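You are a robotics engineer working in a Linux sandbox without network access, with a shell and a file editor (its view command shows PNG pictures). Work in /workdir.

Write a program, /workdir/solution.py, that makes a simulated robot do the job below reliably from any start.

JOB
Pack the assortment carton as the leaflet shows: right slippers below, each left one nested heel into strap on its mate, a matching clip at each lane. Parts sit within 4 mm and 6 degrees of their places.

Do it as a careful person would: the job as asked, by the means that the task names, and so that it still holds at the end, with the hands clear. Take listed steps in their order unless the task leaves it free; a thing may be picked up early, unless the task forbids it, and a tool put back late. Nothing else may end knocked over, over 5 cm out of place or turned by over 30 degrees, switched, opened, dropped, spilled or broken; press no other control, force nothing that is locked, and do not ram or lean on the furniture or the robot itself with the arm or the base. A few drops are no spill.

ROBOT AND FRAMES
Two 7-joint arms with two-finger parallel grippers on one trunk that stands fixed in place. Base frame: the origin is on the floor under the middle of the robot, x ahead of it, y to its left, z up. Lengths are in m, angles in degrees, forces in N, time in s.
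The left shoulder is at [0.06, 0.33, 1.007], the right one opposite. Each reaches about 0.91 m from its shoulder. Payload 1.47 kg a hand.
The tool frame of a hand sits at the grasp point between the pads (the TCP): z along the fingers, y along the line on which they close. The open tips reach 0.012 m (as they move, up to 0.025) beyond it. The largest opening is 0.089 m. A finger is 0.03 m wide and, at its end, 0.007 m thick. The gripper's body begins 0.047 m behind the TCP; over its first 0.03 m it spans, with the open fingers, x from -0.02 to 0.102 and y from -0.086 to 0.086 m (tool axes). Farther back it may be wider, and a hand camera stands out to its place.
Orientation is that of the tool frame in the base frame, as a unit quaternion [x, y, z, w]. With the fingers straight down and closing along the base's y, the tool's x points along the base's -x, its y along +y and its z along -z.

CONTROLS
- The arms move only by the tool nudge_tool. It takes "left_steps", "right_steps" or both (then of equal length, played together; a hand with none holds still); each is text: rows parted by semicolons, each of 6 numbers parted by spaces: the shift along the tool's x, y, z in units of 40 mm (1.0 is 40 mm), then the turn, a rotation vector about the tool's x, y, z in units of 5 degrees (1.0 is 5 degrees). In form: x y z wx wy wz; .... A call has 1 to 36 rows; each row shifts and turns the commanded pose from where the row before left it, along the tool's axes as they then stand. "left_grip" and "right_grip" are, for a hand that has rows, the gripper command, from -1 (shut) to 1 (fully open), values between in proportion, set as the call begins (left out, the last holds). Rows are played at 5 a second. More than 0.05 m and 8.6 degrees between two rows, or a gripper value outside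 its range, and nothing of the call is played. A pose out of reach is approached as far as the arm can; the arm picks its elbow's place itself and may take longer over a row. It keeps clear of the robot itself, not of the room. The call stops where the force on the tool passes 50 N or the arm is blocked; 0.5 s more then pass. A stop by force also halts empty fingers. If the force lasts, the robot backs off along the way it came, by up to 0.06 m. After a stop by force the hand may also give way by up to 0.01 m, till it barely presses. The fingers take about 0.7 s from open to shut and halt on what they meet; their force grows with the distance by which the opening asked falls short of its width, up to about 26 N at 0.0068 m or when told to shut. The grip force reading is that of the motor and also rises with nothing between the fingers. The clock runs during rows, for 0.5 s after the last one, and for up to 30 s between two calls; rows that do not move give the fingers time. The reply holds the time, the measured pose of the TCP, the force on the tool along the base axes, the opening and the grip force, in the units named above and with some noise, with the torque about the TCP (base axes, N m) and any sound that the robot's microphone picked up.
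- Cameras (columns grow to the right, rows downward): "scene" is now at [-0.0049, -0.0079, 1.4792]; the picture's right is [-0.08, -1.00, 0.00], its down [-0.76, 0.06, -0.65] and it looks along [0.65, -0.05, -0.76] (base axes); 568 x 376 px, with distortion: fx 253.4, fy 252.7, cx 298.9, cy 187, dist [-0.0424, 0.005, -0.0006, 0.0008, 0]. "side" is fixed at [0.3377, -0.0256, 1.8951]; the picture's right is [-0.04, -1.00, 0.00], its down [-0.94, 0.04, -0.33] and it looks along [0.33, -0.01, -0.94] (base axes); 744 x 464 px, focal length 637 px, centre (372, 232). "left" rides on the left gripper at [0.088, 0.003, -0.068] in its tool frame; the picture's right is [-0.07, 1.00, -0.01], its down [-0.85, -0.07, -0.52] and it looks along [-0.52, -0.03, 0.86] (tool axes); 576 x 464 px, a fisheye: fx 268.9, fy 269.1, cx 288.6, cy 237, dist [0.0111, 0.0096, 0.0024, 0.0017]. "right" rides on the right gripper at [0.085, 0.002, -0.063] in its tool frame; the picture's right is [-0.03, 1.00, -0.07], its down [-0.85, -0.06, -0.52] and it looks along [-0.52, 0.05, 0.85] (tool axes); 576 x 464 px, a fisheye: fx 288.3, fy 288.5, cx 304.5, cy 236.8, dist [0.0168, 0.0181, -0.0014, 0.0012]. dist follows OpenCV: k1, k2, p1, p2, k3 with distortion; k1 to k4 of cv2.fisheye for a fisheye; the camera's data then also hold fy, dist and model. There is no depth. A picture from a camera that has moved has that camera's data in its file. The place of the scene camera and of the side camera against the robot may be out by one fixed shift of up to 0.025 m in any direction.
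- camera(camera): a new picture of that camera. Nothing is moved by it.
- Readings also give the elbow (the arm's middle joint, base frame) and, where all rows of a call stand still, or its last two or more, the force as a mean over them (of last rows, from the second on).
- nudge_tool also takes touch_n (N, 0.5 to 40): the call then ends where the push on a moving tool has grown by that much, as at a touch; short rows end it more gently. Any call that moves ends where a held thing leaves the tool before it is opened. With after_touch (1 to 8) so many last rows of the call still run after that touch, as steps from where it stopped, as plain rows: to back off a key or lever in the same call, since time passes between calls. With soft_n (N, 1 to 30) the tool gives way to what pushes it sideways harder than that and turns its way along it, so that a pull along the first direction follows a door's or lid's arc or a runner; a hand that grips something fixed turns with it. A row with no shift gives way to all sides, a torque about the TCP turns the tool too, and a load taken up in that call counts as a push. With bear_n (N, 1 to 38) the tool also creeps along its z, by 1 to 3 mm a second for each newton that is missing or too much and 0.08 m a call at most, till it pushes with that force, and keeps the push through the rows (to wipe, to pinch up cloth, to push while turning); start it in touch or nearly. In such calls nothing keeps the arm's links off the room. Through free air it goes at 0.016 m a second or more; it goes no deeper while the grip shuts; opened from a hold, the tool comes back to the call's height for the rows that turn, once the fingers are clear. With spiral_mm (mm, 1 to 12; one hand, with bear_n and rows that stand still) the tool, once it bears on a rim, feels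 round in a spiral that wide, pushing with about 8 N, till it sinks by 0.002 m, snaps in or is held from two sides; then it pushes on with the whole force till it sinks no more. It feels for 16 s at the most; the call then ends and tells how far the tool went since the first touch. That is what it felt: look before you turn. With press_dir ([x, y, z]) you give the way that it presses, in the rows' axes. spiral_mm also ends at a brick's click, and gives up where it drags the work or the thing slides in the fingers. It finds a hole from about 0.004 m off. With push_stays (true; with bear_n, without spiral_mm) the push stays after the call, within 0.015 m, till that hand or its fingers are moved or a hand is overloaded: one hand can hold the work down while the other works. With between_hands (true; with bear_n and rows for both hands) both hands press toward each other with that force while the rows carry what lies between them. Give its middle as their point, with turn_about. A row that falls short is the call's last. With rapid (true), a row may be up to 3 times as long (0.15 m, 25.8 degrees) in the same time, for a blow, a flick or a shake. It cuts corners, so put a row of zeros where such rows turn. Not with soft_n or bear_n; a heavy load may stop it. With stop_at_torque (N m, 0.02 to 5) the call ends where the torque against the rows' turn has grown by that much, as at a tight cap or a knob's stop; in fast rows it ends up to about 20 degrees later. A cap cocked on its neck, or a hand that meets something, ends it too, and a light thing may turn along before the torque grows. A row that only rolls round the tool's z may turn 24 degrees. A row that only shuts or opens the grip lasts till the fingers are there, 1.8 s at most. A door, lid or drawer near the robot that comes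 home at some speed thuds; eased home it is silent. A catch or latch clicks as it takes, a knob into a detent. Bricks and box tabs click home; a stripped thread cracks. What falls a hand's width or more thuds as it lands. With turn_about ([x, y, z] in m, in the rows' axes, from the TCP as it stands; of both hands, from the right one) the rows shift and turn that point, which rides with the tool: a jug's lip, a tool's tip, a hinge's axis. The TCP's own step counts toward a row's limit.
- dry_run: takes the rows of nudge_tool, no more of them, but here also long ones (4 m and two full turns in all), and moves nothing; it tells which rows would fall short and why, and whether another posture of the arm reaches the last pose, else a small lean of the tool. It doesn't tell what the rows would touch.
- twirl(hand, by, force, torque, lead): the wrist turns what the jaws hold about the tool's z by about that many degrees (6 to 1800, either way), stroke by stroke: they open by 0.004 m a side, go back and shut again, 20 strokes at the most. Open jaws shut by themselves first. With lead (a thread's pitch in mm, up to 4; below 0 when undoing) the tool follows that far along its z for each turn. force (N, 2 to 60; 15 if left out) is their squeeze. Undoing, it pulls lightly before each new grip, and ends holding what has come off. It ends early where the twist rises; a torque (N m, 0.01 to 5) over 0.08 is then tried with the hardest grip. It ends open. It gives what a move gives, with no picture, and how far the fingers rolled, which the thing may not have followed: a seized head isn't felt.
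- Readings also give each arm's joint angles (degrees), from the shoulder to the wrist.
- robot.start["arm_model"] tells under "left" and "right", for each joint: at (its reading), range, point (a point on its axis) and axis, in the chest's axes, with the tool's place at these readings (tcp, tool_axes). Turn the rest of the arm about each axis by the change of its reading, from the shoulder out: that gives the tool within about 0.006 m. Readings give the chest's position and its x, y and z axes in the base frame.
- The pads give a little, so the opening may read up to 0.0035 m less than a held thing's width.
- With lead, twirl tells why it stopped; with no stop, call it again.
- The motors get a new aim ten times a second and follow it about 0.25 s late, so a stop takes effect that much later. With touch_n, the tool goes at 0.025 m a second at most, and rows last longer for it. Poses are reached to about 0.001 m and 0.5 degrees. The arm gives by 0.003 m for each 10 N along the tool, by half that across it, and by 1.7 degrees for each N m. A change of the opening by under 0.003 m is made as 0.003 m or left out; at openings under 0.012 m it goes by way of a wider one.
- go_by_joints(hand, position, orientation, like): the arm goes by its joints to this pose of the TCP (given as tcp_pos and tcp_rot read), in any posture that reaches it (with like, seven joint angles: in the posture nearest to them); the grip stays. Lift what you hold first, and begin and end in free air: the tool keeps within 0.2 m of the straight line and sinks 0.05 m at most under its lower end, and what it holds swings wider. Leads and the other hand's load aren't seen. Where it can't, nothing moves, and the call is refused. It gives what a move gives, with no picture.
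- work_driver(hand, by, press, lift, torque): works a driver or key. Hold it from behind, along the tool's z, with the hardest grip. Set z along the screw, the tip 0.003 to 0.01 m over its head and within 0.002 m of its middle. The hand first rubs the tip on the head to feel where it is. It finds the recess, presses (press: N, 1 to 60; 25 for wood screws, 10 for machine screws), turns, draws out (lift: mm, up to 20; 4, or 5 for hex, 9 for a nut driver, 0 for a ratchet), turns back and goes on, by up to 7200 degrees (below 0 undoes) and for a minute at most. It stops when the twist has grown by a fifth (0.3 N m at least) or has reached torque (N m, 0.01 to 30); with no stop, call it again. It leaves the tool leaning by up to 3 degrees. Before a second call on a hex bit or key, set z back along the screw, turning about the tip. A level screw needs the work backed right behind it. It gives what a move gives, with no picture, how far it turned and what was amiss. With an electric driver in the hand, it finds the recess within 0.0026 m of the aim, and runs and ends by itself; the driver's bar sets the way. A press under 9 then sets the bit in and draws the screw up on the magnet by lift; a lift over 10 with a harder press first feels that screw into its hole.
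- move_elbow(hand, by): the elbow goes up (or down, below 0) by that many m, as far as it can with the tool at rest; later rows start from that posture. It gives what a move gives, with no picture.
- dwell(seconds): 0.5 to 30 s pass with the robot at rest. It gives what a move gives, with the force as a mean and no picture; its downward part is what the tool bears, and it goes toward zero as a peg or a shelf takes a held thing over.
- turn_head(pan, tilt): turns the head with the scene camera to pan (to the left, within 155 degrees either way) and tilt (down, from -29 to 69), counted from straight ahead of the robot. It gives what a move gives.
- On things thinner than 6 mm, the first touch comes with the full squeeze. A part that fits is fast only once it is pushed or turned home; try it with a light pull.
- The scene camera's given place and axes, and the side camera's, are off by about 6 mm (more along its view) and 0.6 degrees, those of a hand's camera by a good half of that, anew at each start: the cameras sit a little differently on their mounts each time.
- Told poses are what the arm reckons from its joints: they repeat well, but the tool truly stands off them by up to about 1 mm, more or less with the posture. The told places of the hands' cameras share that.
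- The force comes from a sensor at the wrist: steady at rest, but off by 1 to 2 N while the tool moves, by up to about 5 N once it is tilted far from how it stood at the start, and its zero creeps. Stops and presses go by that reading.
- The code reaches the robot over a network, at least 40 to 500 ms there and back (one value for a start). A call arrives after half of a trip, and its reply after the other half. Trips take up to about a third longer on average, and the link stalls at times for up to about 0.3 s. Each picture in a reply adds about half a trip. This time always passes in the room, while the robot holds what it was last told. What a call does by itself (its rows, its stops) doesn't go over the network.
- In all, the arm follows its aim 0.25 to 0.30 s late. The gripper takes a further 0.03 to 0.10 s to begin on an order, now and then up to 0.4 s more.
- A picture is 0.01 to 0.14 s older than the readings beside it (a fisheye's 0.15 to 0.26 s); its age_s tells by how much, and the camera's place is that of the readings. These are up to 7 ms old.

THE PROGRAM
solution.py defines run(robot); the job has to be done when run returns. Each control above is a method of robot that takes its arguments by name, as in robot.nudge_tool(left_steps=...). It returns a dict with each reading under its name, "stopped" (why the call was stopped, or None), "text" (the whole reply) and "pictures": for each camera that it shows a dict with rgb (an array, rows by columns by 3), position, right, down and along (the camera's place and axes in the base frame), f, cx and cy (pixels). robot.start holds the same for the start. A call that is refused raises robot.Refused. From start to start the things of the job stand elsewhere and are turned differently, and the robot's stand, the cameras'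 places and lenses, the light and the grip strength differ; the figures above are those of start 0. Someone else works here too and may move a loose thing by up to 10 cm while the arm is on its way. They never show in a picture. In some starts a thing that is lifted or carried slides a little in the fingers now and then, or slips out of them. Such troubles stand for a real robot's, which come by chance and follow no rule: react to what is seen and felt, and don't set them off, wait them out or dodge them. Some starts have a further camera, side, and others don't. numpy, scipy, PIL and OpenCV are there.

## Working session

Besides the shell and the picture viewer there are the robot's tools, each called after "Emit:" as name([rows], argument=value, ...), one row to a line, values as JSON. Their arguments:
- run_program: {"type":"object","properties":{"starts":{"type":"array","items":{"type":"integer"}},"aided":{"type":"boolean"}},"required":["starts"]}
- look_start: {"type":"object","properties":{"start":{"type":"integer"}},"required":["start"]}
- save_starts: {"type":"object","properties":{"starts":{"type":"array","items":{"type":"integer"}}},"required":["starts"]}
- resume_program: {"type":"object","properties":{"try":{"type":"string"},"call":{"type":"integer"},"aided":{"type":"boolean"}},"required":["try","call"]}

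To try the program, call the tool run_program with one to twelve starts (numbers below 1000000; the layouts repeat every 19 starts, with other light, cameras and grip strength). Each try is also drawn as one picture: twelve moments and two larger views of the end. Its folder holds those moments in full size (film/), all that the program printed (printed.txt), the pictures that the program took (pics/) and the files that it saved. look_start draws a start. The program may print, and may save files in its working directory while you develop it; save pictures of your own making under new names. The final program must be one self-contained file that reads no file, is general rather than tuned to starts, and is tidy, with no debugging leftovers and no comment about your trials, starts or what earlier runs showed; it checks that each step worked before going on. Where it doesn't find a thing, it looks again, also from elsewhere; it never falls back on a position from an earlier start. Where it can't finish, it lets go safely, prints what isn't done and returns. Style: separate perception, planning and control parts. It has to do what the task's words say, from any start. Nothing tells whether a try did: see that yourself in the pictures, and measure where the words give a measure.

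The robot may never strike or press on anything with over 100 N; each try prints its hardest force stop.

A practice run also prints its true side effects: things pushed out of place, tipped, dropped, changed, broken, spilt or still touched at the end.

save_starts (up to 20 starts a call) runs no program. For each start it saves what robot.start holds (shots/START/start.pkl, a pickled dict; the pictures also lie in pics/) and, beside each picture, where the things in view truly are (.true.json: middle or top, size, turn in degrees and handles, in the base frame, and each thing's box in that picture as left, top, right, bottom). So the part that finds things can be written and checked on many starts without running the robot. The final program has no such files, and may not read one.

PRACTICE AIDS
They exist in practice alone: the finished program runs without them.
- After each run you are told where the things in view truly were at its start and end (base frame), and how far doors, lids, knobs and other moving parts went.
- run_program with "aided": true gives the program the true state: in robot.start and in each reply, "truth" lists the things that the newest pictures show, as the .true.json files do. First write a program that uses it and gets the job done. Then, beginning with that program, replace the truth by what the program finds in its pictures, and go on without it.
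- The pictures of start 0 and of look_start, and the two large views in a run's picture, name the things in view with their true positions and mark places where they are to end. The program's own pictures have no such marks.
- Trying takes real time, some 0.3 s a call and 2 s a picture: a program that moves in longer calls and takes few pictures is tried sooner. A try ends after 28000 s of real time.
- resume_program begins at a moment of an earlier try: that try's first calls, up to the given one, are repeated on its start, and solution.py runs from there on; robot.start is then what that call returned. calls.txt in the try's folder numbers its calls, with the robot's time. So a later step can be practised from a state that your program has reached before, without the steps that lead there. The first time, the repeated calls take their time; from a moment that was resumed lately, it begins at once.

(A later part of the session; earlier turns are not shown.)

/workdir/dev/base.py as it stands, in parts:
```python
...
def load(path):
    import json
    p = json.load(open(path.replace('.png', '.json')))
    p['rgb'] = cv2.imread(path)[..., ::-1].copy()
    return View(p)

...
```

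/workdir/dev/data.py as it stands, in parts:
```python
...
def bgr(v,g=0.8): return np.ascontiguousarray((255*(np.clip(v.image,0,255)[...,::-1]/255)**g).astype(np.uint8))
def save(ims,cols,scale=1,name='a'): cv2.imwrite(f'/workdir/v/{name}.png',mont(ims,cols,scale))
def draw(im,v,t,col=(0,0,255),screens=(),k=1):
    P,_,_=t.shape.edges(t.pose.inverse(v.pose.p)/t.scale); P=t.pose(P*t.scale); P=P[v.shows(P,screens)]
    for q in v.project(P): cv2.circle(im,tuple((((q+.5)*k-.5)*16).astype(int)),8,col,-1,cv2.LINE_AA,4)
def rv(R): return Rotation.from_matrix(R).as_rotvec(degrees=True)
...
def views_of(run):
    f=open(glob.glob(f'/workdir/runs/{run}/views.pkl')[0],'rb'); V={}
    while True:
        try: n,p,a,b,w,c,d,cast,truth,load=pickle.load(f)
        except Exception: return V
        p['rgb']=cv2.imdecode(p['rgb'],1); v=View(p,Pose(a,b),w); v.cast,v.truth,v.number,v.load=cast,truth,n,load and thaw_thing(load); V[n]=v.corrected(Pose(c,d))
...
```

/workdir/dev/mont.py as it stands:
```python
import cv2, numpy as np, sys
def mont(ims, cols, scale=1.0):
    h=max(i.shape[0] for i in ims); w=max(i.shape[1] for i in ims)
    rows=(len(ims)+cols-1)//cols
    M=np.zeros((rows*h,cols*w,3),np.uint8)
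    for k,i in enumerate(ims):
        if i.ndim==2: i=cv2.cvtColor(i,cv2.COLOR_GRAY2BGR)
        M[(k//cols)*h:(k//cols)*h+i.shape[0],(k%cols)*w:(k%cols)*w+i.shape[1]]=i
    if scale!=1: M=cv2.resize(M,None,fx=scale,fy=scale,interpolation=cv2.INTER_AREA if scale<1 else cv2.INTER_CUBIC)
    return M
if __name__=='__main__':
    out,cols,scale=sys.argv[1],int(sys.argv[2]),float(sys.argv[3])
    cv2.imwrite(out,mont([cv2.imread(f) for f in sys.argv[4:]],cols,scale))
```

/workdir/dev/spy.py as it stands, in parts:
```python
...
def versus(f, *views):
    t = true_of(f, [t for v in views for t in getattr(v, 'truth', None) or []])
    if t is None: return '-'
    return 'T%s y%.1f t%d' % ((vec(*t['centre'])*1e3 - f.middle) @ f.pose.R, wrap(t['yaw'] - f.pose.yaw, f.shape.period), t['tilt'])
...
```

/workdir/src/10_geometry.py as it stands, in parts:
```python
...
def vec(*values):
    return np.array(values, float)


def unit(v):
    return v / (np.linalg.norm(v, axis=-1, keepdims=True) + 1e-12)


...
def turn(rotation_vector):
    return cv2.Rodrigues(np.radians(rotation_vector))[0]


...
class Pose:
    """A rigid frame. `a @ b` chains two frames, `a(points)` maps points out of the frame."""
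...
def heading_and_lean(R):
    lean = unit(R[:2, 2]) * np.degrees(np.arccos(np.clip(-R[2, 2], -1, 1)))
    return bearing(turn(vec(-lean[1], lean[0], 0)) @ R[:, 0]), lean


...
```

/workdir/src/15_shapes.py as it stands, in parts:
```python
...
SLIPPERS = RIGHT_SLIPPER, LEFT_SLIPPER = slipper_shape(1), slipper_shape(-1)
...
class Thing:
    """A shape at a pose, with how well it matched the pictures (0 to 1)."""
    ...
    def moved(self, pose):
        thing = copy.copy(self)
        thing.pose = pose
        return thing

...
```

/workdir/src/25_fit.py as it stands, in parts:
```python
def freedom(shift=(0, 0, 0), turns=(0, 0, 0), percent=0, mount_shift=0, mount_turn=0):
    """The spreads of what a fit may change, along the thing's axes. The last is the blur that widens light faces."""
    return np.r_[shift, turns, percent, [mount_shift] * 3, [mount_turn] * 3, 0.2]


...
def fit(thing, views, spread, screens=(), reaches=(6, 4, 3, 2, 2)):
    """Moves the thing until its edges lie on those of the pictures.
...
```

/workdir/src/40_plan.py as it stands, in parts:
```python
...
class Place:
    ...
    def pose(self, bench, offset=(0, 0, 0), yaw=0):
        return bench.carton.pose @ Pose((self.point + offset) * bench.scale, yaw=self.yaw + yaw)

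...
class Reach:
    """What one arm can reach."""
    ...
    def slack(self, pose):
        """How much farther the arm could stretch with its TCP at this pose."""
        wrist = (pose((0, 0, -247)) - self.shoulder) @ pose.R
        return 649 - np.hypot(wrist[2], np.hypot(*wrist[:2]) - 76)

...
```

View /workdir/start0/pics/000_side.png

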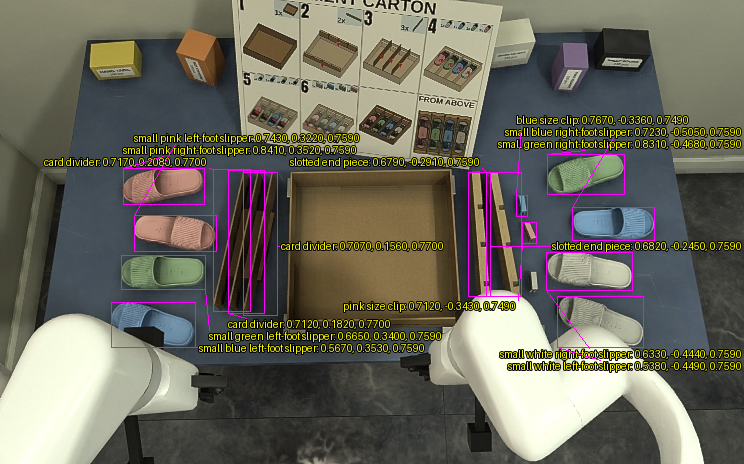

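```bash
cd /workdir && ls runs | tail -20; ls runs/020_start2; cat dev/data.py; cat dev/thaw.py; cat ed.py; ./lg 2 | head -0; cut -c1-150 runs/020_start2/log.txt | sed 's/  */ /g' | grep -A60 "== left slipper of lane 1" | head -120
```

```text
012_start18
012_start2
013_start1
013_start17
013_start19
014_start17
015_start1
015_start19
015_start3
015_start4
016_start17
017_start17
018_start17
019_start17
020_start1
020_start19
020_start2
020_start4
021_start2
021_start4
calls.txt
film
film.png
log.txt
pics
printed.txt
solution.py
state.pkl
views.pkl
import sys,pickle,glob,json; sys.path.insert(0,'/workdir/dev')
from mont import mont
for f in sorted(glob.glob('/workdir/src/*.py')): exec(compile(open(f).read(),f,'exec'))
from lay import things
np.set_printoptions(suppress=True,linewidth=200,precision=2)
STARTS=[2,11,18,1,12,14,17]
def data(n):
    D=pickle.load(open(f'/workdir/runs/012_start{n}/data.pkl','rb'))
    return {k:[View(p,Pose(a,b),w) for p,a,b,w in v] for k,v in D.items()}
def bgr(v,g=0.8): return np.ascontiguousarray((255*(np.clip(v.image,0,255)[...,::-1]/255)**g).astype(np.uint8))
def save(ims,cols,scale=1,name='a'): cv2.imwrite(f'/workdir/v/{name}.png',mont(ims,cols,scale))
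def draw(im,v,t,col=(0,0,255),screens=(),k=1):
    P,_,_=t.shape.edges(t.pose.inverse(v.pose.p)/t.scale); P=t.pose(P*t.scale); P=P[v.shows(P,screens)]
    for q in v.project(P): cv2.circle(im,tuple((((q+.5)*k-.5)*16).astype(int)),8,col,-1,cv2.LINE_AA,4)
def rv(R): return Rotation.from_matrix(R).as_rotvec(degrees=True)
def cal(n):
    C=pickle.load(open('/workdir/dev/cal.pkl','rb')); D=data(n)
    return {s:Thing(CARTON,Pose(*C[n,s][:2]),C[n,s][2]) for s in ('left','right') if (n,s) in C},{k:[v.corrected(Pose(*C[n,k[0]][3:])) for v in V] for k,V in D.items() if (n,k[0]) in C}
def crop(v,ts,c=None,r=150,k=2,screens=(),g=.8):
    im=cv2.resize(bgr(v,g),None,fx=k,fy=k,interpolation=cv2.INTER_CUBIC)
    for t in ts: draw(im,v,t,k=k,screens=screens)
    q=v.project(ts[0].at(0,0,ts[0].shape.size[2]*.7) if c is None else c)*k
    return cv2.getRectSubPix(im,(int(2*r*k),int(2*r*k)),tuple(np.round(q)+.5))
NAMES={END_PIECE:'piece',DIVIDER:'divider',RIGHT_SLIPPER:'right-foot',LEFT_SLIPPER:'left-foot',CLIP:'clip'}
def judge(f,T):
    key='slipper' if 'foot' in NAMES[f.shape] else NAMES[f.shape]; c=f.at(0,0,f.shape.size[2]/2)
    t=min([t for t in T if key in t['name']],key=lambda t:np.linalg.norm(vec(*t['centre'])*1e3-c),default=None)
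    if t is None or np.linalg.norm(vec(*t['centre'])*1e3-c)>25: return None,'?%.2f(%d,%d)'%(f.match,c[0],c[1])
    e=(c-vec(*t['centre'])*1e3)@f.pose.R
    return t,'%.2f[%.1f %.1f %.1f|%.1f]%s'%(f.match,*e,wrap(f.pose.yaw-t['yaw'],f.shape.period),'' if NAMES[f.shape] in t['name'] else 'FOOT')
exec(open('/workdir/dev/spy.py').read().replace("open('log.txt', 'w')","sys.stdout"))

def views_of(run):
    f=open(glob.glob(f'/workdir/runs/{run}/views.pkl')[0],'rb'); V={}
    while True:
        try: n,p,a,b,w,c,d,cast,truth,load=pickle.load(f)
        except Exception: return V
        p['rgb']=cv2.imdecode(p['rgb'],1); v=View(p,Pose(a,b),w); v.cast,v.truth,v.number,v.load=cast,truth,n,load and thaw_thing(load); V[n]=v.corrected(Pose(c,d))
def bench_of(run,n):
    S=pickle.load(open(f'/workdir/runs/{run}/state.pkl','rb'))['snaps']; S=S[max(k for k in S if k<=n)]
    b=Bench(thaw_thing(S['carton'])); b.parts=[thaw_thing(f) for f in S['parts']]; b.lane_tints=S['tints']; p,R,lo,hi=S['leaflet']; b.leaflet=Box(Pose(p,R),lo,hi); return b
def test(P):
    P.pack_all()
def run(robot):
    robot = Spy(robot); P = Packer(robot)
    b = P.bench = Bench(thaw_thing(SNAP['carton'])); b.parts = [thaw_thing(f) for f in SNAP['parts']]; b.lane_tints = SNAP['tints']
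    p, R, lo, hi = SNAP['leaflet']; b.leaflet = Box(Pose(p, R), lo, hi)
    for a in P.arms:
        mp, mR, ep, eR, a.cast = SNAP['arms'][a.side]; a.mount, a.mount_error = Pose(mp, mR), Pose(ep, eR)
    try: test(P)
    except Trouble as t: note('STOPPED', t)
    verdict(P)
import glob
def sub(old, new, count=1):
    hits = [p for p in sorted(glob.glob('/workdir/src/*.py')) + ['/workdir/dev/spy.py', '/workdir/dev/thaw.py'] if old in open(p).read()]
    assert len(hits) == 1, (hits, old[:80])
    s = open(hits[0]).read(); assert count == 0 or s.count(old) == count, (s.count(old), old[:80])
    open(hits[0], 'w').write(s.replace(old, new))
def between(start, end, new):
    """replaces from `start` up to (not including) `end`"""
    hits = [p for p in sorted(glob.glob('/workdir/src/*.py')) + ['/workdir/dev/spy.py'] if start in open(p).read()]
    assert len(hits) == 1, (hits, start[:80])
    s = open(hits[0]).read(); assert s.count(start) == 1, start; a = s.index(start); b = s.index(end, a + len(start)) if end else len(s)
    open(hits[0], 'w').write(s[:a] + new + s[b:])
402|874 == left slipper of lane 1
402|874 carry left nest_slipper lean 5 gcost 5 cost 5 [-34. 113. 22.] 90
405|881 track left-pink 0.80 [-0.1 -0.6 0. ] t0 T[0.4 -1.1 -0. ] y-0.2 t0
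409|891 grip w46.1/3 [17. 67. -16. 46. 4. 66. 13.] twist 10 slack 14
413|900 load left-pink w46.1/4 m0.46 [1.6 -2. -1.1] [1.5 0. 0.7] assumed T[0.3 -0.6 1.3] y-0.8 t2 seen T[-1.3 1.5 2.3] y-1.5 t2
413|900 carton 0.83 [-0.6 0.6 -0. ] 0.05
423|919 carton 0.83 [-0.3 -0.2 0.2] -0.09
423|919 track left-pink 0.70 [0.5 2.6 -0. ] t0 T[-0.3 -1.1 0.4] y0.5 t0
423|919 at [-2.5 0.4 -0. ] -1.2
423|919 track right-pink 0.77 [-0. -0.3 1.7] t2 T[0.2 -1.2 -1.8] y0.9 t0
423|919 == left slipper of lane 1
426|927 unwound [0.1 -0.3 0.4] [-2. 12. -21. 99. 5. 70. -4.]
426|927 carry right shift lean 0 gcost 0 cost 0 [-34. 113. 22.] 90
427|932 MISS None [0.2 2.2 0.5] [7. 44. 40. 74. -36. 67. -34.]
428|932 track left-pink 0.75 [-0.4 0.3 -0. ] t0 T[0.1 -1.4 0.4] y0.9 t0
432|942 grip w46.1/4 [7. 50. 36. 80. -42. 54. -28.] twist 53 slack 86
433|944 STOP stopped in row 2 (right hand): the held thing left the tool; the comma w49.7 [-0.1 0.2 0.5] [7. 51. 36. 80. -42. 55. -30.]
441|956 carton 0.81 [0.1 -0.3 -0. ] -0.02
441|956 track left-pink 0.73 [1. -2.7 -0. ] t0 T[-0.1 -0.6 0.4] y-0.3 t0
441|956 at [2.6 1. -0. ] -1.4
441|956 track right-pink 0.69 [0.5 1.1 0.1] t2 T[0.3 -1.4 -1.9] y1.4 t0
441|956 == left slipper of lane 1
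441|956 carry right shift lean 0 gcost 0 cost 0 [-34. 113. 22.] 90
443|962 track left-pink 0.77 [0.1 0.6 -0. ] t0 T[-0.1 -1.2 0.4] y0.0 t0
447|973 grip w46.3/3 [10. 50. 31. 79. -37. 53. -31.] twist 53 slack 82
455|986 carton 0.80 [0.1 -0. -0. ] 0.00
455|986 track left-pink 0.76 [0.6 -1.3 -0. ] t0 T[0.3 -0.8 0.4] y-0.2 t0
455|986 at [1.3 0.5 -0. ] -0.6
455|986 track right-pink 0.73 [-0.1 0.7 0. ] t2 T[0.3 -1.2 -1.8] y1.4 t0
455|986 == left slipper of lane 2
455|986 carry left nest_slipper lean 0 gcost 0 cost 3 [-34. 38. 22.] 90
456|991 MISS None [-2.5 0.7 -0.3] [-4. 12. -18. 99. 4. 69. -4.]
458|994 track left-green 0.78 [0.1 0.2 0. ] t0 T[0.3 -1.7 -0. ] y-0.4 t0
462|1004 grip w46.1/4 [4. 28. -6. 111. 18. 45. -26.] twist -10 slack 182
463|1006 STOP stopped in row 5 (left hand): the held thing left the tool; the comman w44.9 [0.9 0.5 -0.3] [4. 25. -6. 110. 16. 48. -25.]
467|1013 load left-green w44.9/0 m0.48 [-0.7 1.1 -1.9] [8.1 12.7 2.8] assumed T[336.3 92.6 -88.5] y-94.7 t0 seen T[352.9 66.9 -20.6] y-98.5 t0
467|1013 carton 0.76 [0.2 0.1 0. ] 0.16
477|1033 carton 0.89 [-0.1 0.1 0.1] -0.10
477|1033 track left-green 0.23 [3.7 -2.2 0. ] t0 T[327.8 125.6 -21.7] y-92.2 t0
477|1033 TROUBLE the part is not where it should be
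484|1047 recover
484|1047 == left slipper of lane 2
490|1060 recover
498|1075 survey -1
 clip-pink 0.78 [769. -399. 739.] T[0.5 0.8 -0.2] y-0.1 t0
 clip-white 0.77 [693. -389. 739.] -
 clip-green 0.74 [568. -395. 739.] T[0.5 0.9 -0.2] y0.2 t0
 clip-blue 0.70 [620. -401. 739.] T[-0.6 -0.6 -0.2] y0.3 t0
507|1098 survey 1
 left-white 0.77 [881. 246. 739.] T[-0.8 -0.9 -0. ] y0.1 t0
 left-blue 0.69 [684. 284. 739.] T[0.6 -1. -0. ] y0.1 t0
 left-green 0.62 [595. 279. 739.] T[-0.7 -2.1 -0. ] y0.4 t0
507|1098 == left slipper of lane 2
509|1113 unwound [0.1 0.4 0.1] [-20. 12. -1. 98. 0. 70. -1.]
509|1113 carry left nest_slipper lean 5 gcost 8 cost 10 [-34. 38. 22.] 90
511|1115 track left-green 0.77 [-0.3 0.1 0. ] t0 T[-0.4 -2.2 -0. ] y0.3 t0
515|1125 grip w46.3/5 [24. 29. -24. 115. 28. 38. -30.] twist -8 slack 201
517|1128 STOP stopped in row 4 (left hand): the held thing left the tool; the comman w44.9 [0.9 0.6 -0.2] [27. 22. -29. 113. 23. 46. -25.]
519|1134 MISS None [0.6 -1.8 -0.6] [58. 52. -35. 64. 22. 69. 111.]
520|1134 load left-green w44.9/0 m0.35 [0.8 1. -1. ] [1.8 -0. -2.2] assumed T[344.1 82.1 -87. ] y-93.3 t0 seen T[340.1 91.5 -88.8] y-91.1 t0
520|1134 TROUBLE the part has slipped out of the fingers
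521|1139 MISS None [-0.9 1. -1.5] [46. -4. -44. 125. -4. 44. 4.]
526|1144 recover left-green 0.73 [606. 286. 739.] t0 T[0.3 -1.8 -0. ] y-0.1 t0
526|1144 == left slipper of lane 2
529|1152 unwound [0.1 -0.2 -0.1] [-2. 12. -21. 99. 5. 70. -4.]
529|1152 carry left nest_slipper lean 0 gcost 2 cost 5 [-34. 38. 22.] 90
531|1154 track left-green 0.77 [0.1 0.4 0. ] t0 T[0.2 -2.2 -0. ] y-0.1 t0
535|1164 grip w46.3/5 [6. 30. -7. 108. 12. 43. -18.] twist -8 slack 170
539|1172 load left-green w45.6/3 m0.51 [-0.7 -1.4 -0.5] [1.7 -0. -2.3] assumed T[-0.1 -0.7 1.1] y0.3 t1 seen T[0.5 0.7 1.5] y2.6 t1
539|1172 carton 0.78 [-0.1 -0.1 0. ] 0.11
549|1192 carton 0.90 [0. -0. 0.] -0.10
549|1192 track left-green 0.80 [2.7 4.7 0. ] t3 T[-0.4 -0.9 0.1] y0.2 t3
549|1192 at [-3.2 2.3 0. ] 1.0
549|1192 track right-green 0.70 [-0.2 -0.7 0. ] t0 T[0.6 -0.2 -0.3] y0.9 t0
549|1192 == left slipper of lane 2
549|1192 carry right shift lean 0 gcost 0 cost 6 [-34. 38. 22.] 90
552|1202 track left-green 0.72 [-0.1 -0.4 0.2] t3 T[-0.3 -0.5 -0. ] y0.4 t3
556|1212 grip w46.3/3 [22. 35. 6. 100. -19. 35. 135.] twist -119 slack 143
564|1225 carton 0.87 [0.1 -0.2 -0.1] -0.05
564|1225 track left-green 0.77 [1.1 -0.2 -0. ] t0 T[0. -1. 0.4] y-0.1 t0
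564|1225 at [0.2 1. -0. ] -0.7
564|1225 track right-green 0.73 [-0.1 1. 1.5] t2 T[0.4 -1.3 -1.7] y1.4 t0
```

```bash
cd /workdir && python - <<'E'
import pickle,numpy as np
np.set_printoptions(suppress=True,precision=3,linewidth=200)
s=pickle.load(open('shots/0/start.pkl','rb'))
m=s['arm_model']['left']
print(m if not isinstance(m,dict) else {k:(v if k!='joints' else None) for k,v in m.items()})
for j in m['joints']: print(j)
E
grep -h "TEXT" runs/02[01]*/log.txt | cut -c1-260 | sed 's/  */ /g' | head -12; ./gr 020 'LT' | cut -c1-150; cat dev/fake.py; ls dev
```

```text
{'at': [71.56, -28.64, -39.8, 115.77, -17.91, 87.16, -143.71], 'range': [[-175.0, 175.0], [-116.0, 118.0], [-175.0, 175.0], [-3.0, 181.0], [-175.0, 175.0], [-95.0, 178.0], [-175.0, 175.0]], 'point': [[0.06, 0.33, 0.0], [0.06, 0.33, 0.0], [0.0156, 0.4632, 0.2572], [0.0587, 0.4403, 0.2765], [0.3514, 0.2547, 0.3331], [0.3514, 0.2547, 0.3331], [0.4126, 0.2097, 0.236]], 'axis': [[0.0, 0.0, -1.0], [0.9487, 0.3162, 0.0], [0.1516, -0.4547, -0.8777], [0.5513, 0.7759, -0.3068], [-0.8048, 0.5915, 0.0499], [0.5922, 0.8058, 0.0003], [0.0, -0.0004, 1.0]], 'slides': [False, False, False, False, False, False, False], 'tcp': [0.4126, 0.2098, 0.0862], 'tool_axes': [[-1.0, 0.0004, 0.0], [0.0004, 1.0, 0.0004], [0.0, 0.0004, -1.0]]}
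235|534 TEXT right hand out of reach, approached as far as the arm can: row 1 (row 1: the arm can't take that pose from this posture; short by 0.0 m and 3.0 degrees) [25. 34. -10. 110. -60. 10. 81.]
248|556 TEXT right hand out of reach, approached as far as the arm can: row 1 (row 1: the arm can't take that pose from this posture; short by 0.0 m and 3.0 degrees) [20. 34. -3. 109. -45. 15. 64.]
261|578 TEXT right hand out of reach, approached as far as the arm can: row 1 (row 1: the arm can't take that pose from this posture; short by 0.0 m and 3.0 degrees) [26. 34. -12. 110. -59. 9. 80.]
249|531 TEXT left hand out of reach, approached as far as the arm can: row 2 (row 2: the arm is stretched; short by 0.004 m and 2.0 degrees) [14. 71. 14. 23. 5. 93. -71.]
250|532 TEXT left hand out of reach, approached as far as the arm can: row 1 (row 1: the arm is stretched; short by 0.003 m and 2.0 degrees) [14. 72. 14. 21. 5. 94. -71.]
251|533 TEXT left hand out of reach, approached as far as the arm can: row 3 (row 3: the arm is stretched; short by 0.004 m and 0.0 degrees) [14. 72. 14. 23. 5. 93. -72.]
252|534 TEXT left hand out of reach, approached as far as the arm can: row 4 (row 4: the arm is stretched; short by 0.004 m and 1.0 degrees) [14. 73. 14. 22. 5. 93. -71.]
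253|536 TEXT left hand out of reach, approached as far as the arm can: row 3 (row 3: the arm is stretched; short by 0.004 m and 0.0 degrees) [13. 74. 17. 23. 2. 93. -71.]
254|537 TEXT left hand out of reach, approached as far as the arm can: row 2 (row 2: the arm is stretched; short by 0.004 m and 0.0 degrees) [13. 74. 16. 23. 2. 93. -71.]
415|869 TEXT right hand out of reach, approached as far as the arm can: row 3 (row 3: the arm is stretched; short by 0.004 m and 1.0 degrees) [16. 69. -10. 25. 12. 98. 103.]
416|870 TEXT right hand out of reach, approached as far as the arm can: row 1 (row 1: the arm is stretched; short by 0.003 m and 1.0 degrees) [16. 68. -10. 26. 12. 98. 103.]
437|1193 TEXT heard: thud [4. 55. -5. 67. 3. 12. -13.]
## 020_start1
## 020_start19
55 farendpiece r put_ l0 g0 w14.8/27 +7 w14.8/28 T[-0.8 -0.4 0.7] y0.1 t0 LT+12:w0.0 !part met something
258 right1 l put_ l20 g20 w44.9/5 LT+3:w43.6 +11 w43.6/0 T[166.3 453.5 -88.4] y2.8 t0 !part has slipped
293 right1 l put_ l0 g10 LT+14:w46.4 w44.5/3 +8 w44.5/4 T[0.3 -1.5 0.5] y0.6 t0
322 right2 r put_ l10 g10 w45.2/4 +9 w45.2/3 T[-0.6 0.5 0.8] y0.1 t1 LT+14:w49.1
347 right2 r put_ l0 g10 LT+14:w47.6 w44.9/4 +8 w44.5/3 T[-0.5 -0.9 -0.4] y-0.4 t0
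494 left2 r shif l0 g2 w44.5/17 LT+1:w43.9 LT+2:w42.0
513 left2 r shif l0 g0 LT+15:w44.9 w45.2/4
569 left2 l shif l10 g20 w44.9/3 LT+1:w53.2
691 left4 r nest l10 g20 LT+16:w46.8 w44.5/4 +5 w44.5/3 T[0.7 -0.9 1.4] y-0.3 t1
## 020_start2
176 right1 r put_ l0 g0 w46.1/4 LT+1:w44.9 +8 w44.9/0 T[-79.9 -374.1 -87.8] y-10.5 t0 !part has slipped
212 right1 l put_ l10 g20 w45.1/4 +8 w43.9/1 T[-0.6 -2.3 3.8] y0.2 t11 LT+9:w43.7 !part met something
264 right2 r put_ l0 g2 w45.6/16 LT+1:w48.5 +10 w46.1/3 T[0.9 -0.9 -2.3] y0.5 t0
376 right4 r shif l0 g0 w46.1/4 LT+2:w49.9 LT+4:w54.5
426 left1 r shif l0 g0 w46.1/4 LT+2:w49.7
455 left2 l nest l0 g0 w46.1/4 LT+2:w44.9 +9 w44.9/0 T[336.3 92.6 -88.5] y-94.7 t0 !part is not
509 left2 l nest l5 g8 w46.3/5 LT+3:w44.9 +9 w44.9/0 T[344.1 82.1 -87. ] y-93.3 t0 !part has slipped
## 020_start4
203 right2 r put_ l30 g30 w44.3/5 LT+10:w42.4 +11 w42.4/0 T[-1. -4.5 -28.7] y-0.4 t0 !part has slipped
421 right3 l put_ l45 g45 w44.0/4 LT+10:w45.1 +12 w45.1/6 T[-0. -1.9 16.6] y4.6 t25 !part met something LT+25:w42.1
471 right3 r put_ l0 g2 w44.8/4 LT+9:w42.4 +10 w42.4/0 T[9.4 17.8 -34.3] y2.6 t65 !part has slipped
627 right4 r put_ l0 g0 w44.8/5 +9 w44.8/5 T[-1.7 -0.4 -2.7] y-1.6 t7 LT+16:w43.2 !part met something
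801 left4 l nest l0 g0 w44.8/6 +11 w44.3/4 T[-0. -0.9 0.5] y-0.2 t2 !slipper met something LT+33:w42.1
from data import *
class A:
    def __init__(s,sign): s.sign=sign; s.reach=Reach(sign); s.side='left' if sign>0 else 'right'
ARMS=[A(-1),A(1)]
def fake(n):
    T=things(n); e=[t for t in T if 'piece' in t['name']]; d=[t for t in T if 'divider' in t['name']]
    s=max(e[0]['size'])/0.290; table=e[0]['centre'][2]*1e3-23*s
    y=500*(max(t['centre'][1] for t in e)+min(t['centre'][1] for t in d))
    b=Bench(Thing(CARTON,Pose((698,y,table)),s)); b.leaflet=Box(Pose((940,y-150,table+66),np.c_[vec(0,-1,0),vec(.55,0,.835),vec(-.835,0,.55)]),(-390,-75,-12),(68,270,2))
    for t in T:
        for shape,k in KEYS.items():
            if k in t['name']:
                p=Thing(shape,Pose(vec(*t['centre'])*1e3-Z*shape.size[2]*s/2,yaw=t['yaw']),s,1); p.lane=next((i for i,c in enumerate(COL) if c in t['name']),None); b.parts.append(p)
    return b
if __name__=='__main__':
  for n in map(int,sys.argv[1:]):
    b=fake(n); out=[]; done=[]
    for place in packing_list():
        c=[p for p in b.parts if place.takes(p) and p not in done]
        if not c: continue
        part=min(c,key=lambda p:place.error(b,p)[0]); done.append(part)
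        if part.shape in SLIPPERS or part.shape is CLIP:
            for k in range(4):
                carry=next(iter(direct_carries(b,ARMS,part,place) or (staging_carries(b,ARMS,part,place) if part.shape in SLIPPERS else [])),None)
                if carry or part.shape is CLIP: break
                d=drags(b,ARMS[b.area_of(part)>0],part)
                if not d: break
                d=d[0]; g=b.carton.pose@d.goal; out.append('drag %s l%d e%d c%d %s %d'%(name(part),d.grasp.lean,d.grasp.entry,d.cost,(g.p-part.pose.p)[:2].round(),wrap(g.yaw-part.pose.yaw))); part.pose=g
            if carry and carry.goal.p[2]>56: out.append('s')
            if not carry: out.append('NONE %s%s y%d'%(name(part),part.pose.p[:2].round(),part.pose.yaw))
            elif carry.grasp.lean>=45 or carry.cost>70: out.append('%s l%d c%d'%(name(part),carry.grasp.lean,carry.cost))
        part.pose=place.pose(b)
    print(n,'%.3f'%b.scale,*out,sep=' | ')
ba.py
base.py
cal.pkl
cart0.py
collect.py
data.py
ex1.py
ex2.py
ex3.py
ex3h.py
ex4.py
ex5.py
ex5h.py
ex6.py
fake.py
hull.npy
hull.py
lay.py
lay2.py
leaf0.npy
leaf0.py
leaf1.py
leaf2.py
meas.py
mont.py
mot.py
slip.npy
slipfit.py
spy.py
t1.py
t2.py
t3.py
t4.py
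t5.py
t6.py
thaw.pyTraceback (most recent call last):
  File "<stdin>", line 6, in <module>
KeyError: 'joints'
```

```bash
cd /workdir/dev && cat > /tmp/k.py <<'E'
import sys; sys.path.insert(0,'/workdir/dev')
from data import *
s=pickle.load(open('/workdir/shots/0/start.pkl','rb'))
def fk(side,q):
    m=s['arm_model'][side]; T=Pose(); pts=[]
    for a,at,p,ax in zip(q,m['at'],m['point'],m['axis']):
        p=vec(*p)*1e3; pts.append(T(p)); R=turn(unit(vec(*ax))*(a-at)); T=T@Pose(p-R@p,R)
    return Pose((0,0,1007))@T@Pose(vec(*m['tcp'])*1e3,np.array(m['tool_axes']).T),pts
for j4 in (0,10,15,20,23,26,30,35,40,46,55): _,p=fk('left',[0,40,0,j4,0,60,0]); print(j4,round(np.linalg.norm(p[4]-p[0]),1),end='; ')
print()
for side,q in (('left',[14,71,14,23,5,93,-71]),('right',[16,69,-10,25,12,98,103]),('left',[17,67,-16,46,4,66,13]),('right',[25,34,-10,110,-60,10,81])):
    P,p=fk(side,q); R=Reach(1 if side=='left' else -1); print(P.p,R.slack(P),heading_and_lean(P.R))
E
python /tmp/k.py; grep -B8 -m1 "stretched" /workdir/runs/020_start*/log.txt | cut -d/ -f4- | cut -c1-200 | sed 's/  */ /g' | grep -E "carry|load|grip"
```

```text
0 636.0; 10 644.8; 15 647.3; 20 648.7; 23 648.9; 26 648.6; 30 647.6; 35 645.3; 40 641.7; 46 635.8; 55 623.8; 
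[694.3  57.8 868.2] 0.162856379095615 (np.float64(-90.37497791253341), array([-12. , -15.1]))
[ 701.7 -158.6  861.5] 0.30625128903477616 (np.float64(-91.11374374808943), array([-11.9,   0.2]))
[775.8 242.1 780.1] 13.19046597844374 (np.float64(3.7188499238107187), array([ 3.9, 10.5]))
[ 667.7 -140.5  793.9] 199.9195610552444 (np.float64(-5.5717495742553), array([34.1, -4.5]))
020_start19/log.txt-238|509 carry left put_slipper lean 15 gcost 15 cost 17 [-30. 110. 4.] -90
020_start19/log.txt-244|521 grip w44.9/3 [-5. 73. -5. 38. 18. 56. -8.] twist 3 slack 6
020_start19/log.txt-248|530 load right-pink w45.2/4 m0.47 [1.5 -5.3 3.4] [8.9 -0.1 -1.9] assumed T[0.5 -0.4 1. ] y0.7 t1 seen T[-1.2 4.4 -3.1] y2.5 t1
020_start4/log.txt-607|1659 carry right put_slipper lean 0 gcost 0 cost 4 [-30. -109. 4.] -90
020_start4/log.txt-614|1689 grip w44.8/5 [1. 36. -6. 99. -9. 44. -3.] twist 12 slack 135
020_start4/log.txt-618|1698 load right-white w44.8/5 m0.64 [-2.3 -2.9 -7.4] [3.7 10.7 -0.9] assumed T[0.3 -0.8 0.2] y0.5 t1 seen T[1.1 2.7 7.8] y1.0 t1
```

```bash
cd /workdir/dev && cat /tmp/g2.py | head -50; cat > /tmp/k.py <<'E'
import sys; sys.path.insert(0,'/workdir/dev')
from data import *
ims=[]
for run,ns in (('020_start19',[248]),('020_start4',[618]),('021_start2',None),('021_start4',None)):
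    V=views_of(run); L=[n for n,v in V.items() if v.load and v.load.shape in SLIPPERS and v.opening<40]
    for n in ns or L[1:12:6]:
        v=V[n]; h=v.load.moved(v.hand@v.load.pose); im=bgr(v); draw(im,v,h); ims.append(im); print(run,n,v.opening,versus(h,v))
save(ims,3,0.9)
E
python /tmp/k.py
```

```text
def truepose(P,part,view):
    t=true_of(part,view.truth or [])
    if t is None: return None,None
    return t, Pose(vec(*t['centre'])*1e3,yaw=t['yaw'])@Pose((0,1,-23*P.bench.scale))
def run(robot):
    robot=Spy(robot); P=Packer(robot)
    for a in P.arms: a.unwind()
    P.calibrate(); P.read_leaflet(); P.survey(1)
    b=P.bench; arm=P.arms[1]; s=b.scale
    parts=sorted([p for p in b.parts if p.shape in SLIPPERS],key=lambda p:p.pose.p[0])
    part=parts.pop(0); home=Pose(part.pose.p-X*15,yaw=part.pose.yaw)
    for k in range(6):
      for pitch,hold in ((10,43.5),(19,43.5),(19,0),(13,0)):
        g=strap_grasp(part,0 if abs(wrap(part.pose.yaw))<90 else 180,0,pitch).local
        P.fly(arm,(part.pose@g).shifted(Z*80),WIDE); v=arm.look(); t,pose=truepose(P,part,v)
        if t is None or t['tilt']>5:
            note('R lost',t and t['tilt'])
            if not parts: return
            part=parts.pop(0); home=part.pose; continue
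        part.pose=pose; part.pose.p[2]=b.table; b.track(part,[v]); hand=part.pose@g
        arm.go(hand@Pose(-Z*50),grip=64*s,settle=3); arm.feel(hand,4); W=[]
        arm.grip(54*s); arm.grip(hold*s); W.append('%.1f/%.0f'%(arm.opening,arm.squeeze))
        up=(home@g).shifted(Z*40)
        arm.go(hand.shifted(Z*40),step=6)
        for j in range(3):
            arm.go(up.shifted(Y*50),up.turned(Z*25),up.shifted(Z*30),up.turned(-Z*25),up,step=25,swing=7)
            v=arm.look(); W.append('| %.1f/%.0f '%(arm.opening,arm.squeeze)+versus(part.moved(v.hand@g.inverse),v))
            if arm.squeeze<1 or arm.opening<20: break
        note('R',pitch,hold,*W)
        if arm.squeeze>=1 and arm.opening>5: arm.feel(home@g,4)
        arm.grip(64*s); arm.go(arm.pose@Pose(-Z*50),step=12); part.pose=home
020_start19 248 45.199999999999996 T[ 0.5 -0.4  1. ] y0.7 t1
020_start4 618 44.8 T[ 0.3 -0.8  0.2] y0.5 t1
```

View /workdir/v/a.png

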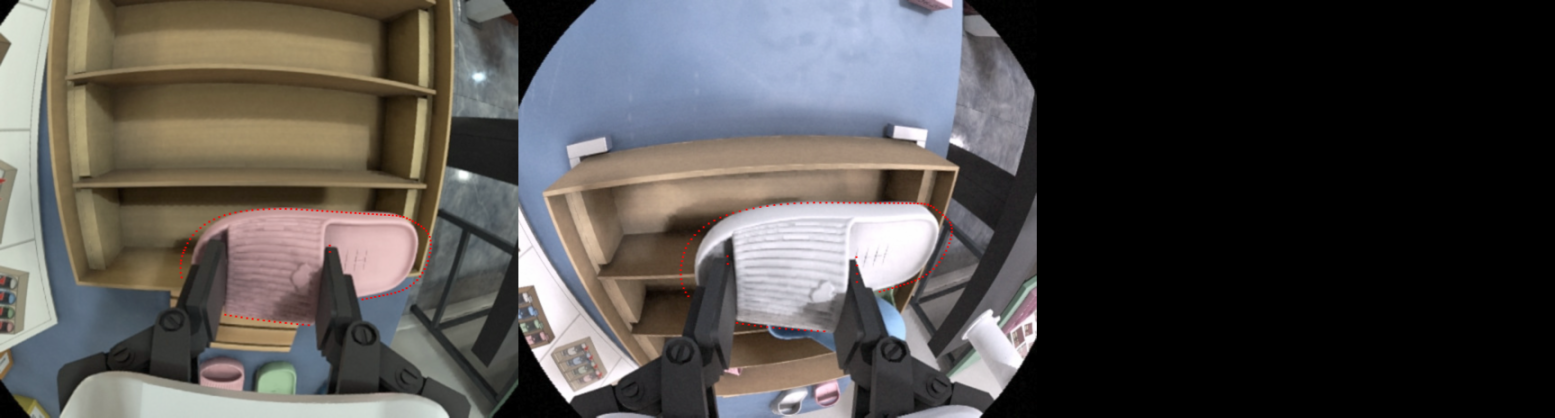

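```bash
cd /workdir/dev && cat > /tmp/k.py <<'E'
import sys; sys.path.insert(0,'/workdir/dev')
from data import *
def squashed(shape,ky,kx=1,kz=1):
    s=copy.copy(shape); k=vec(kx,ky,kz); c=vec(0,29.7,23)
    f=lambda p:(p-c)*k+c
    s.solids=[f(p) for p in shape.solids]; s.creases=[(f(p),d,n) for p,d,n in shape.creases]; return s
ims=[]
for run,ns in (('020_start19',[248]),('020_start4',[618]),('021_start2',None),('021_start4',None)):
    V=views_of(run); L=[n for n,v in V.items() if 30<v.opening<40]
    for n in ns or L[3:12:6]:
        v=V[n]
        if v.load: h=v.load.moved(v.hand@v.load.pose)
        else:
            t=min([t for t in v.truth if 'slipper' in t['name']],key=lambda t:np.linalg.norm(vec(*t['centre'])*1e3-v.hand.p)); sc=max(t['size'])/0.154
            h=Thing(RIGHT_SLIPPER if 'right' in t['name'] else LEFT_SLIPPER,Pose(vec(*t['centre'])*1e3,yaw=t['yaw'])@Pose((0,1,-23*sc)),sc)
        res=[]
        for ky in np.arange(0.68,1.01,0.02):
          for kx in (1,1.03,1.06,1.1):
            g=copy.copy(h); g.shape=squashed(h.shape,ky,kx,kx); f,_=fit(g,[v],freedom((2,3,1),(3,1,2)),reaches=(12,8,6,4,3,2)); res.append((f.match,ky,kx,f))
        m,ky,kx,f=max(res,key=lambda r:r[0])
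        im=bgr(v); draw(im,v,f); ims.append(im[150:]); print(run,n,'%.1f %.3f'%(v.opening/h.scale,h.scale),'m%.2f ky%.2f kx%.2f'%(m,ky,kx),versus(f,v),rv(h.pose.R.T@f.pose.R))
save(ims,3,0.9)
E
python /tmp/k.py
```

```text
020_start19 248 45.2 1.000 m0.77 ky0.88 kx1.00 - [-0.4 -0.5  1.7]
020_start4 618 45.5 0.986 m0.80 ky0.86 kx1.00 - [-0.7 -0.8  1.4]
021_start2 104 36.3 1.026 m0.67 ky0.68 kx1.00 - [-2.8 -0.3  1. ]
021_start2 169 36.3 1.026 m0.70 ky0.68 kx1.00 - [-3.5 -0.2  1.4]
021_start4 101 38.0 0.987 m0.72 ky0.72 kx1.00 - [-2.  -0.1  0. ]
021_start4 166 38.0 0.987 m0.71 ky0.72 kx1.00 - [-2.1 -0.2  1.1]
```

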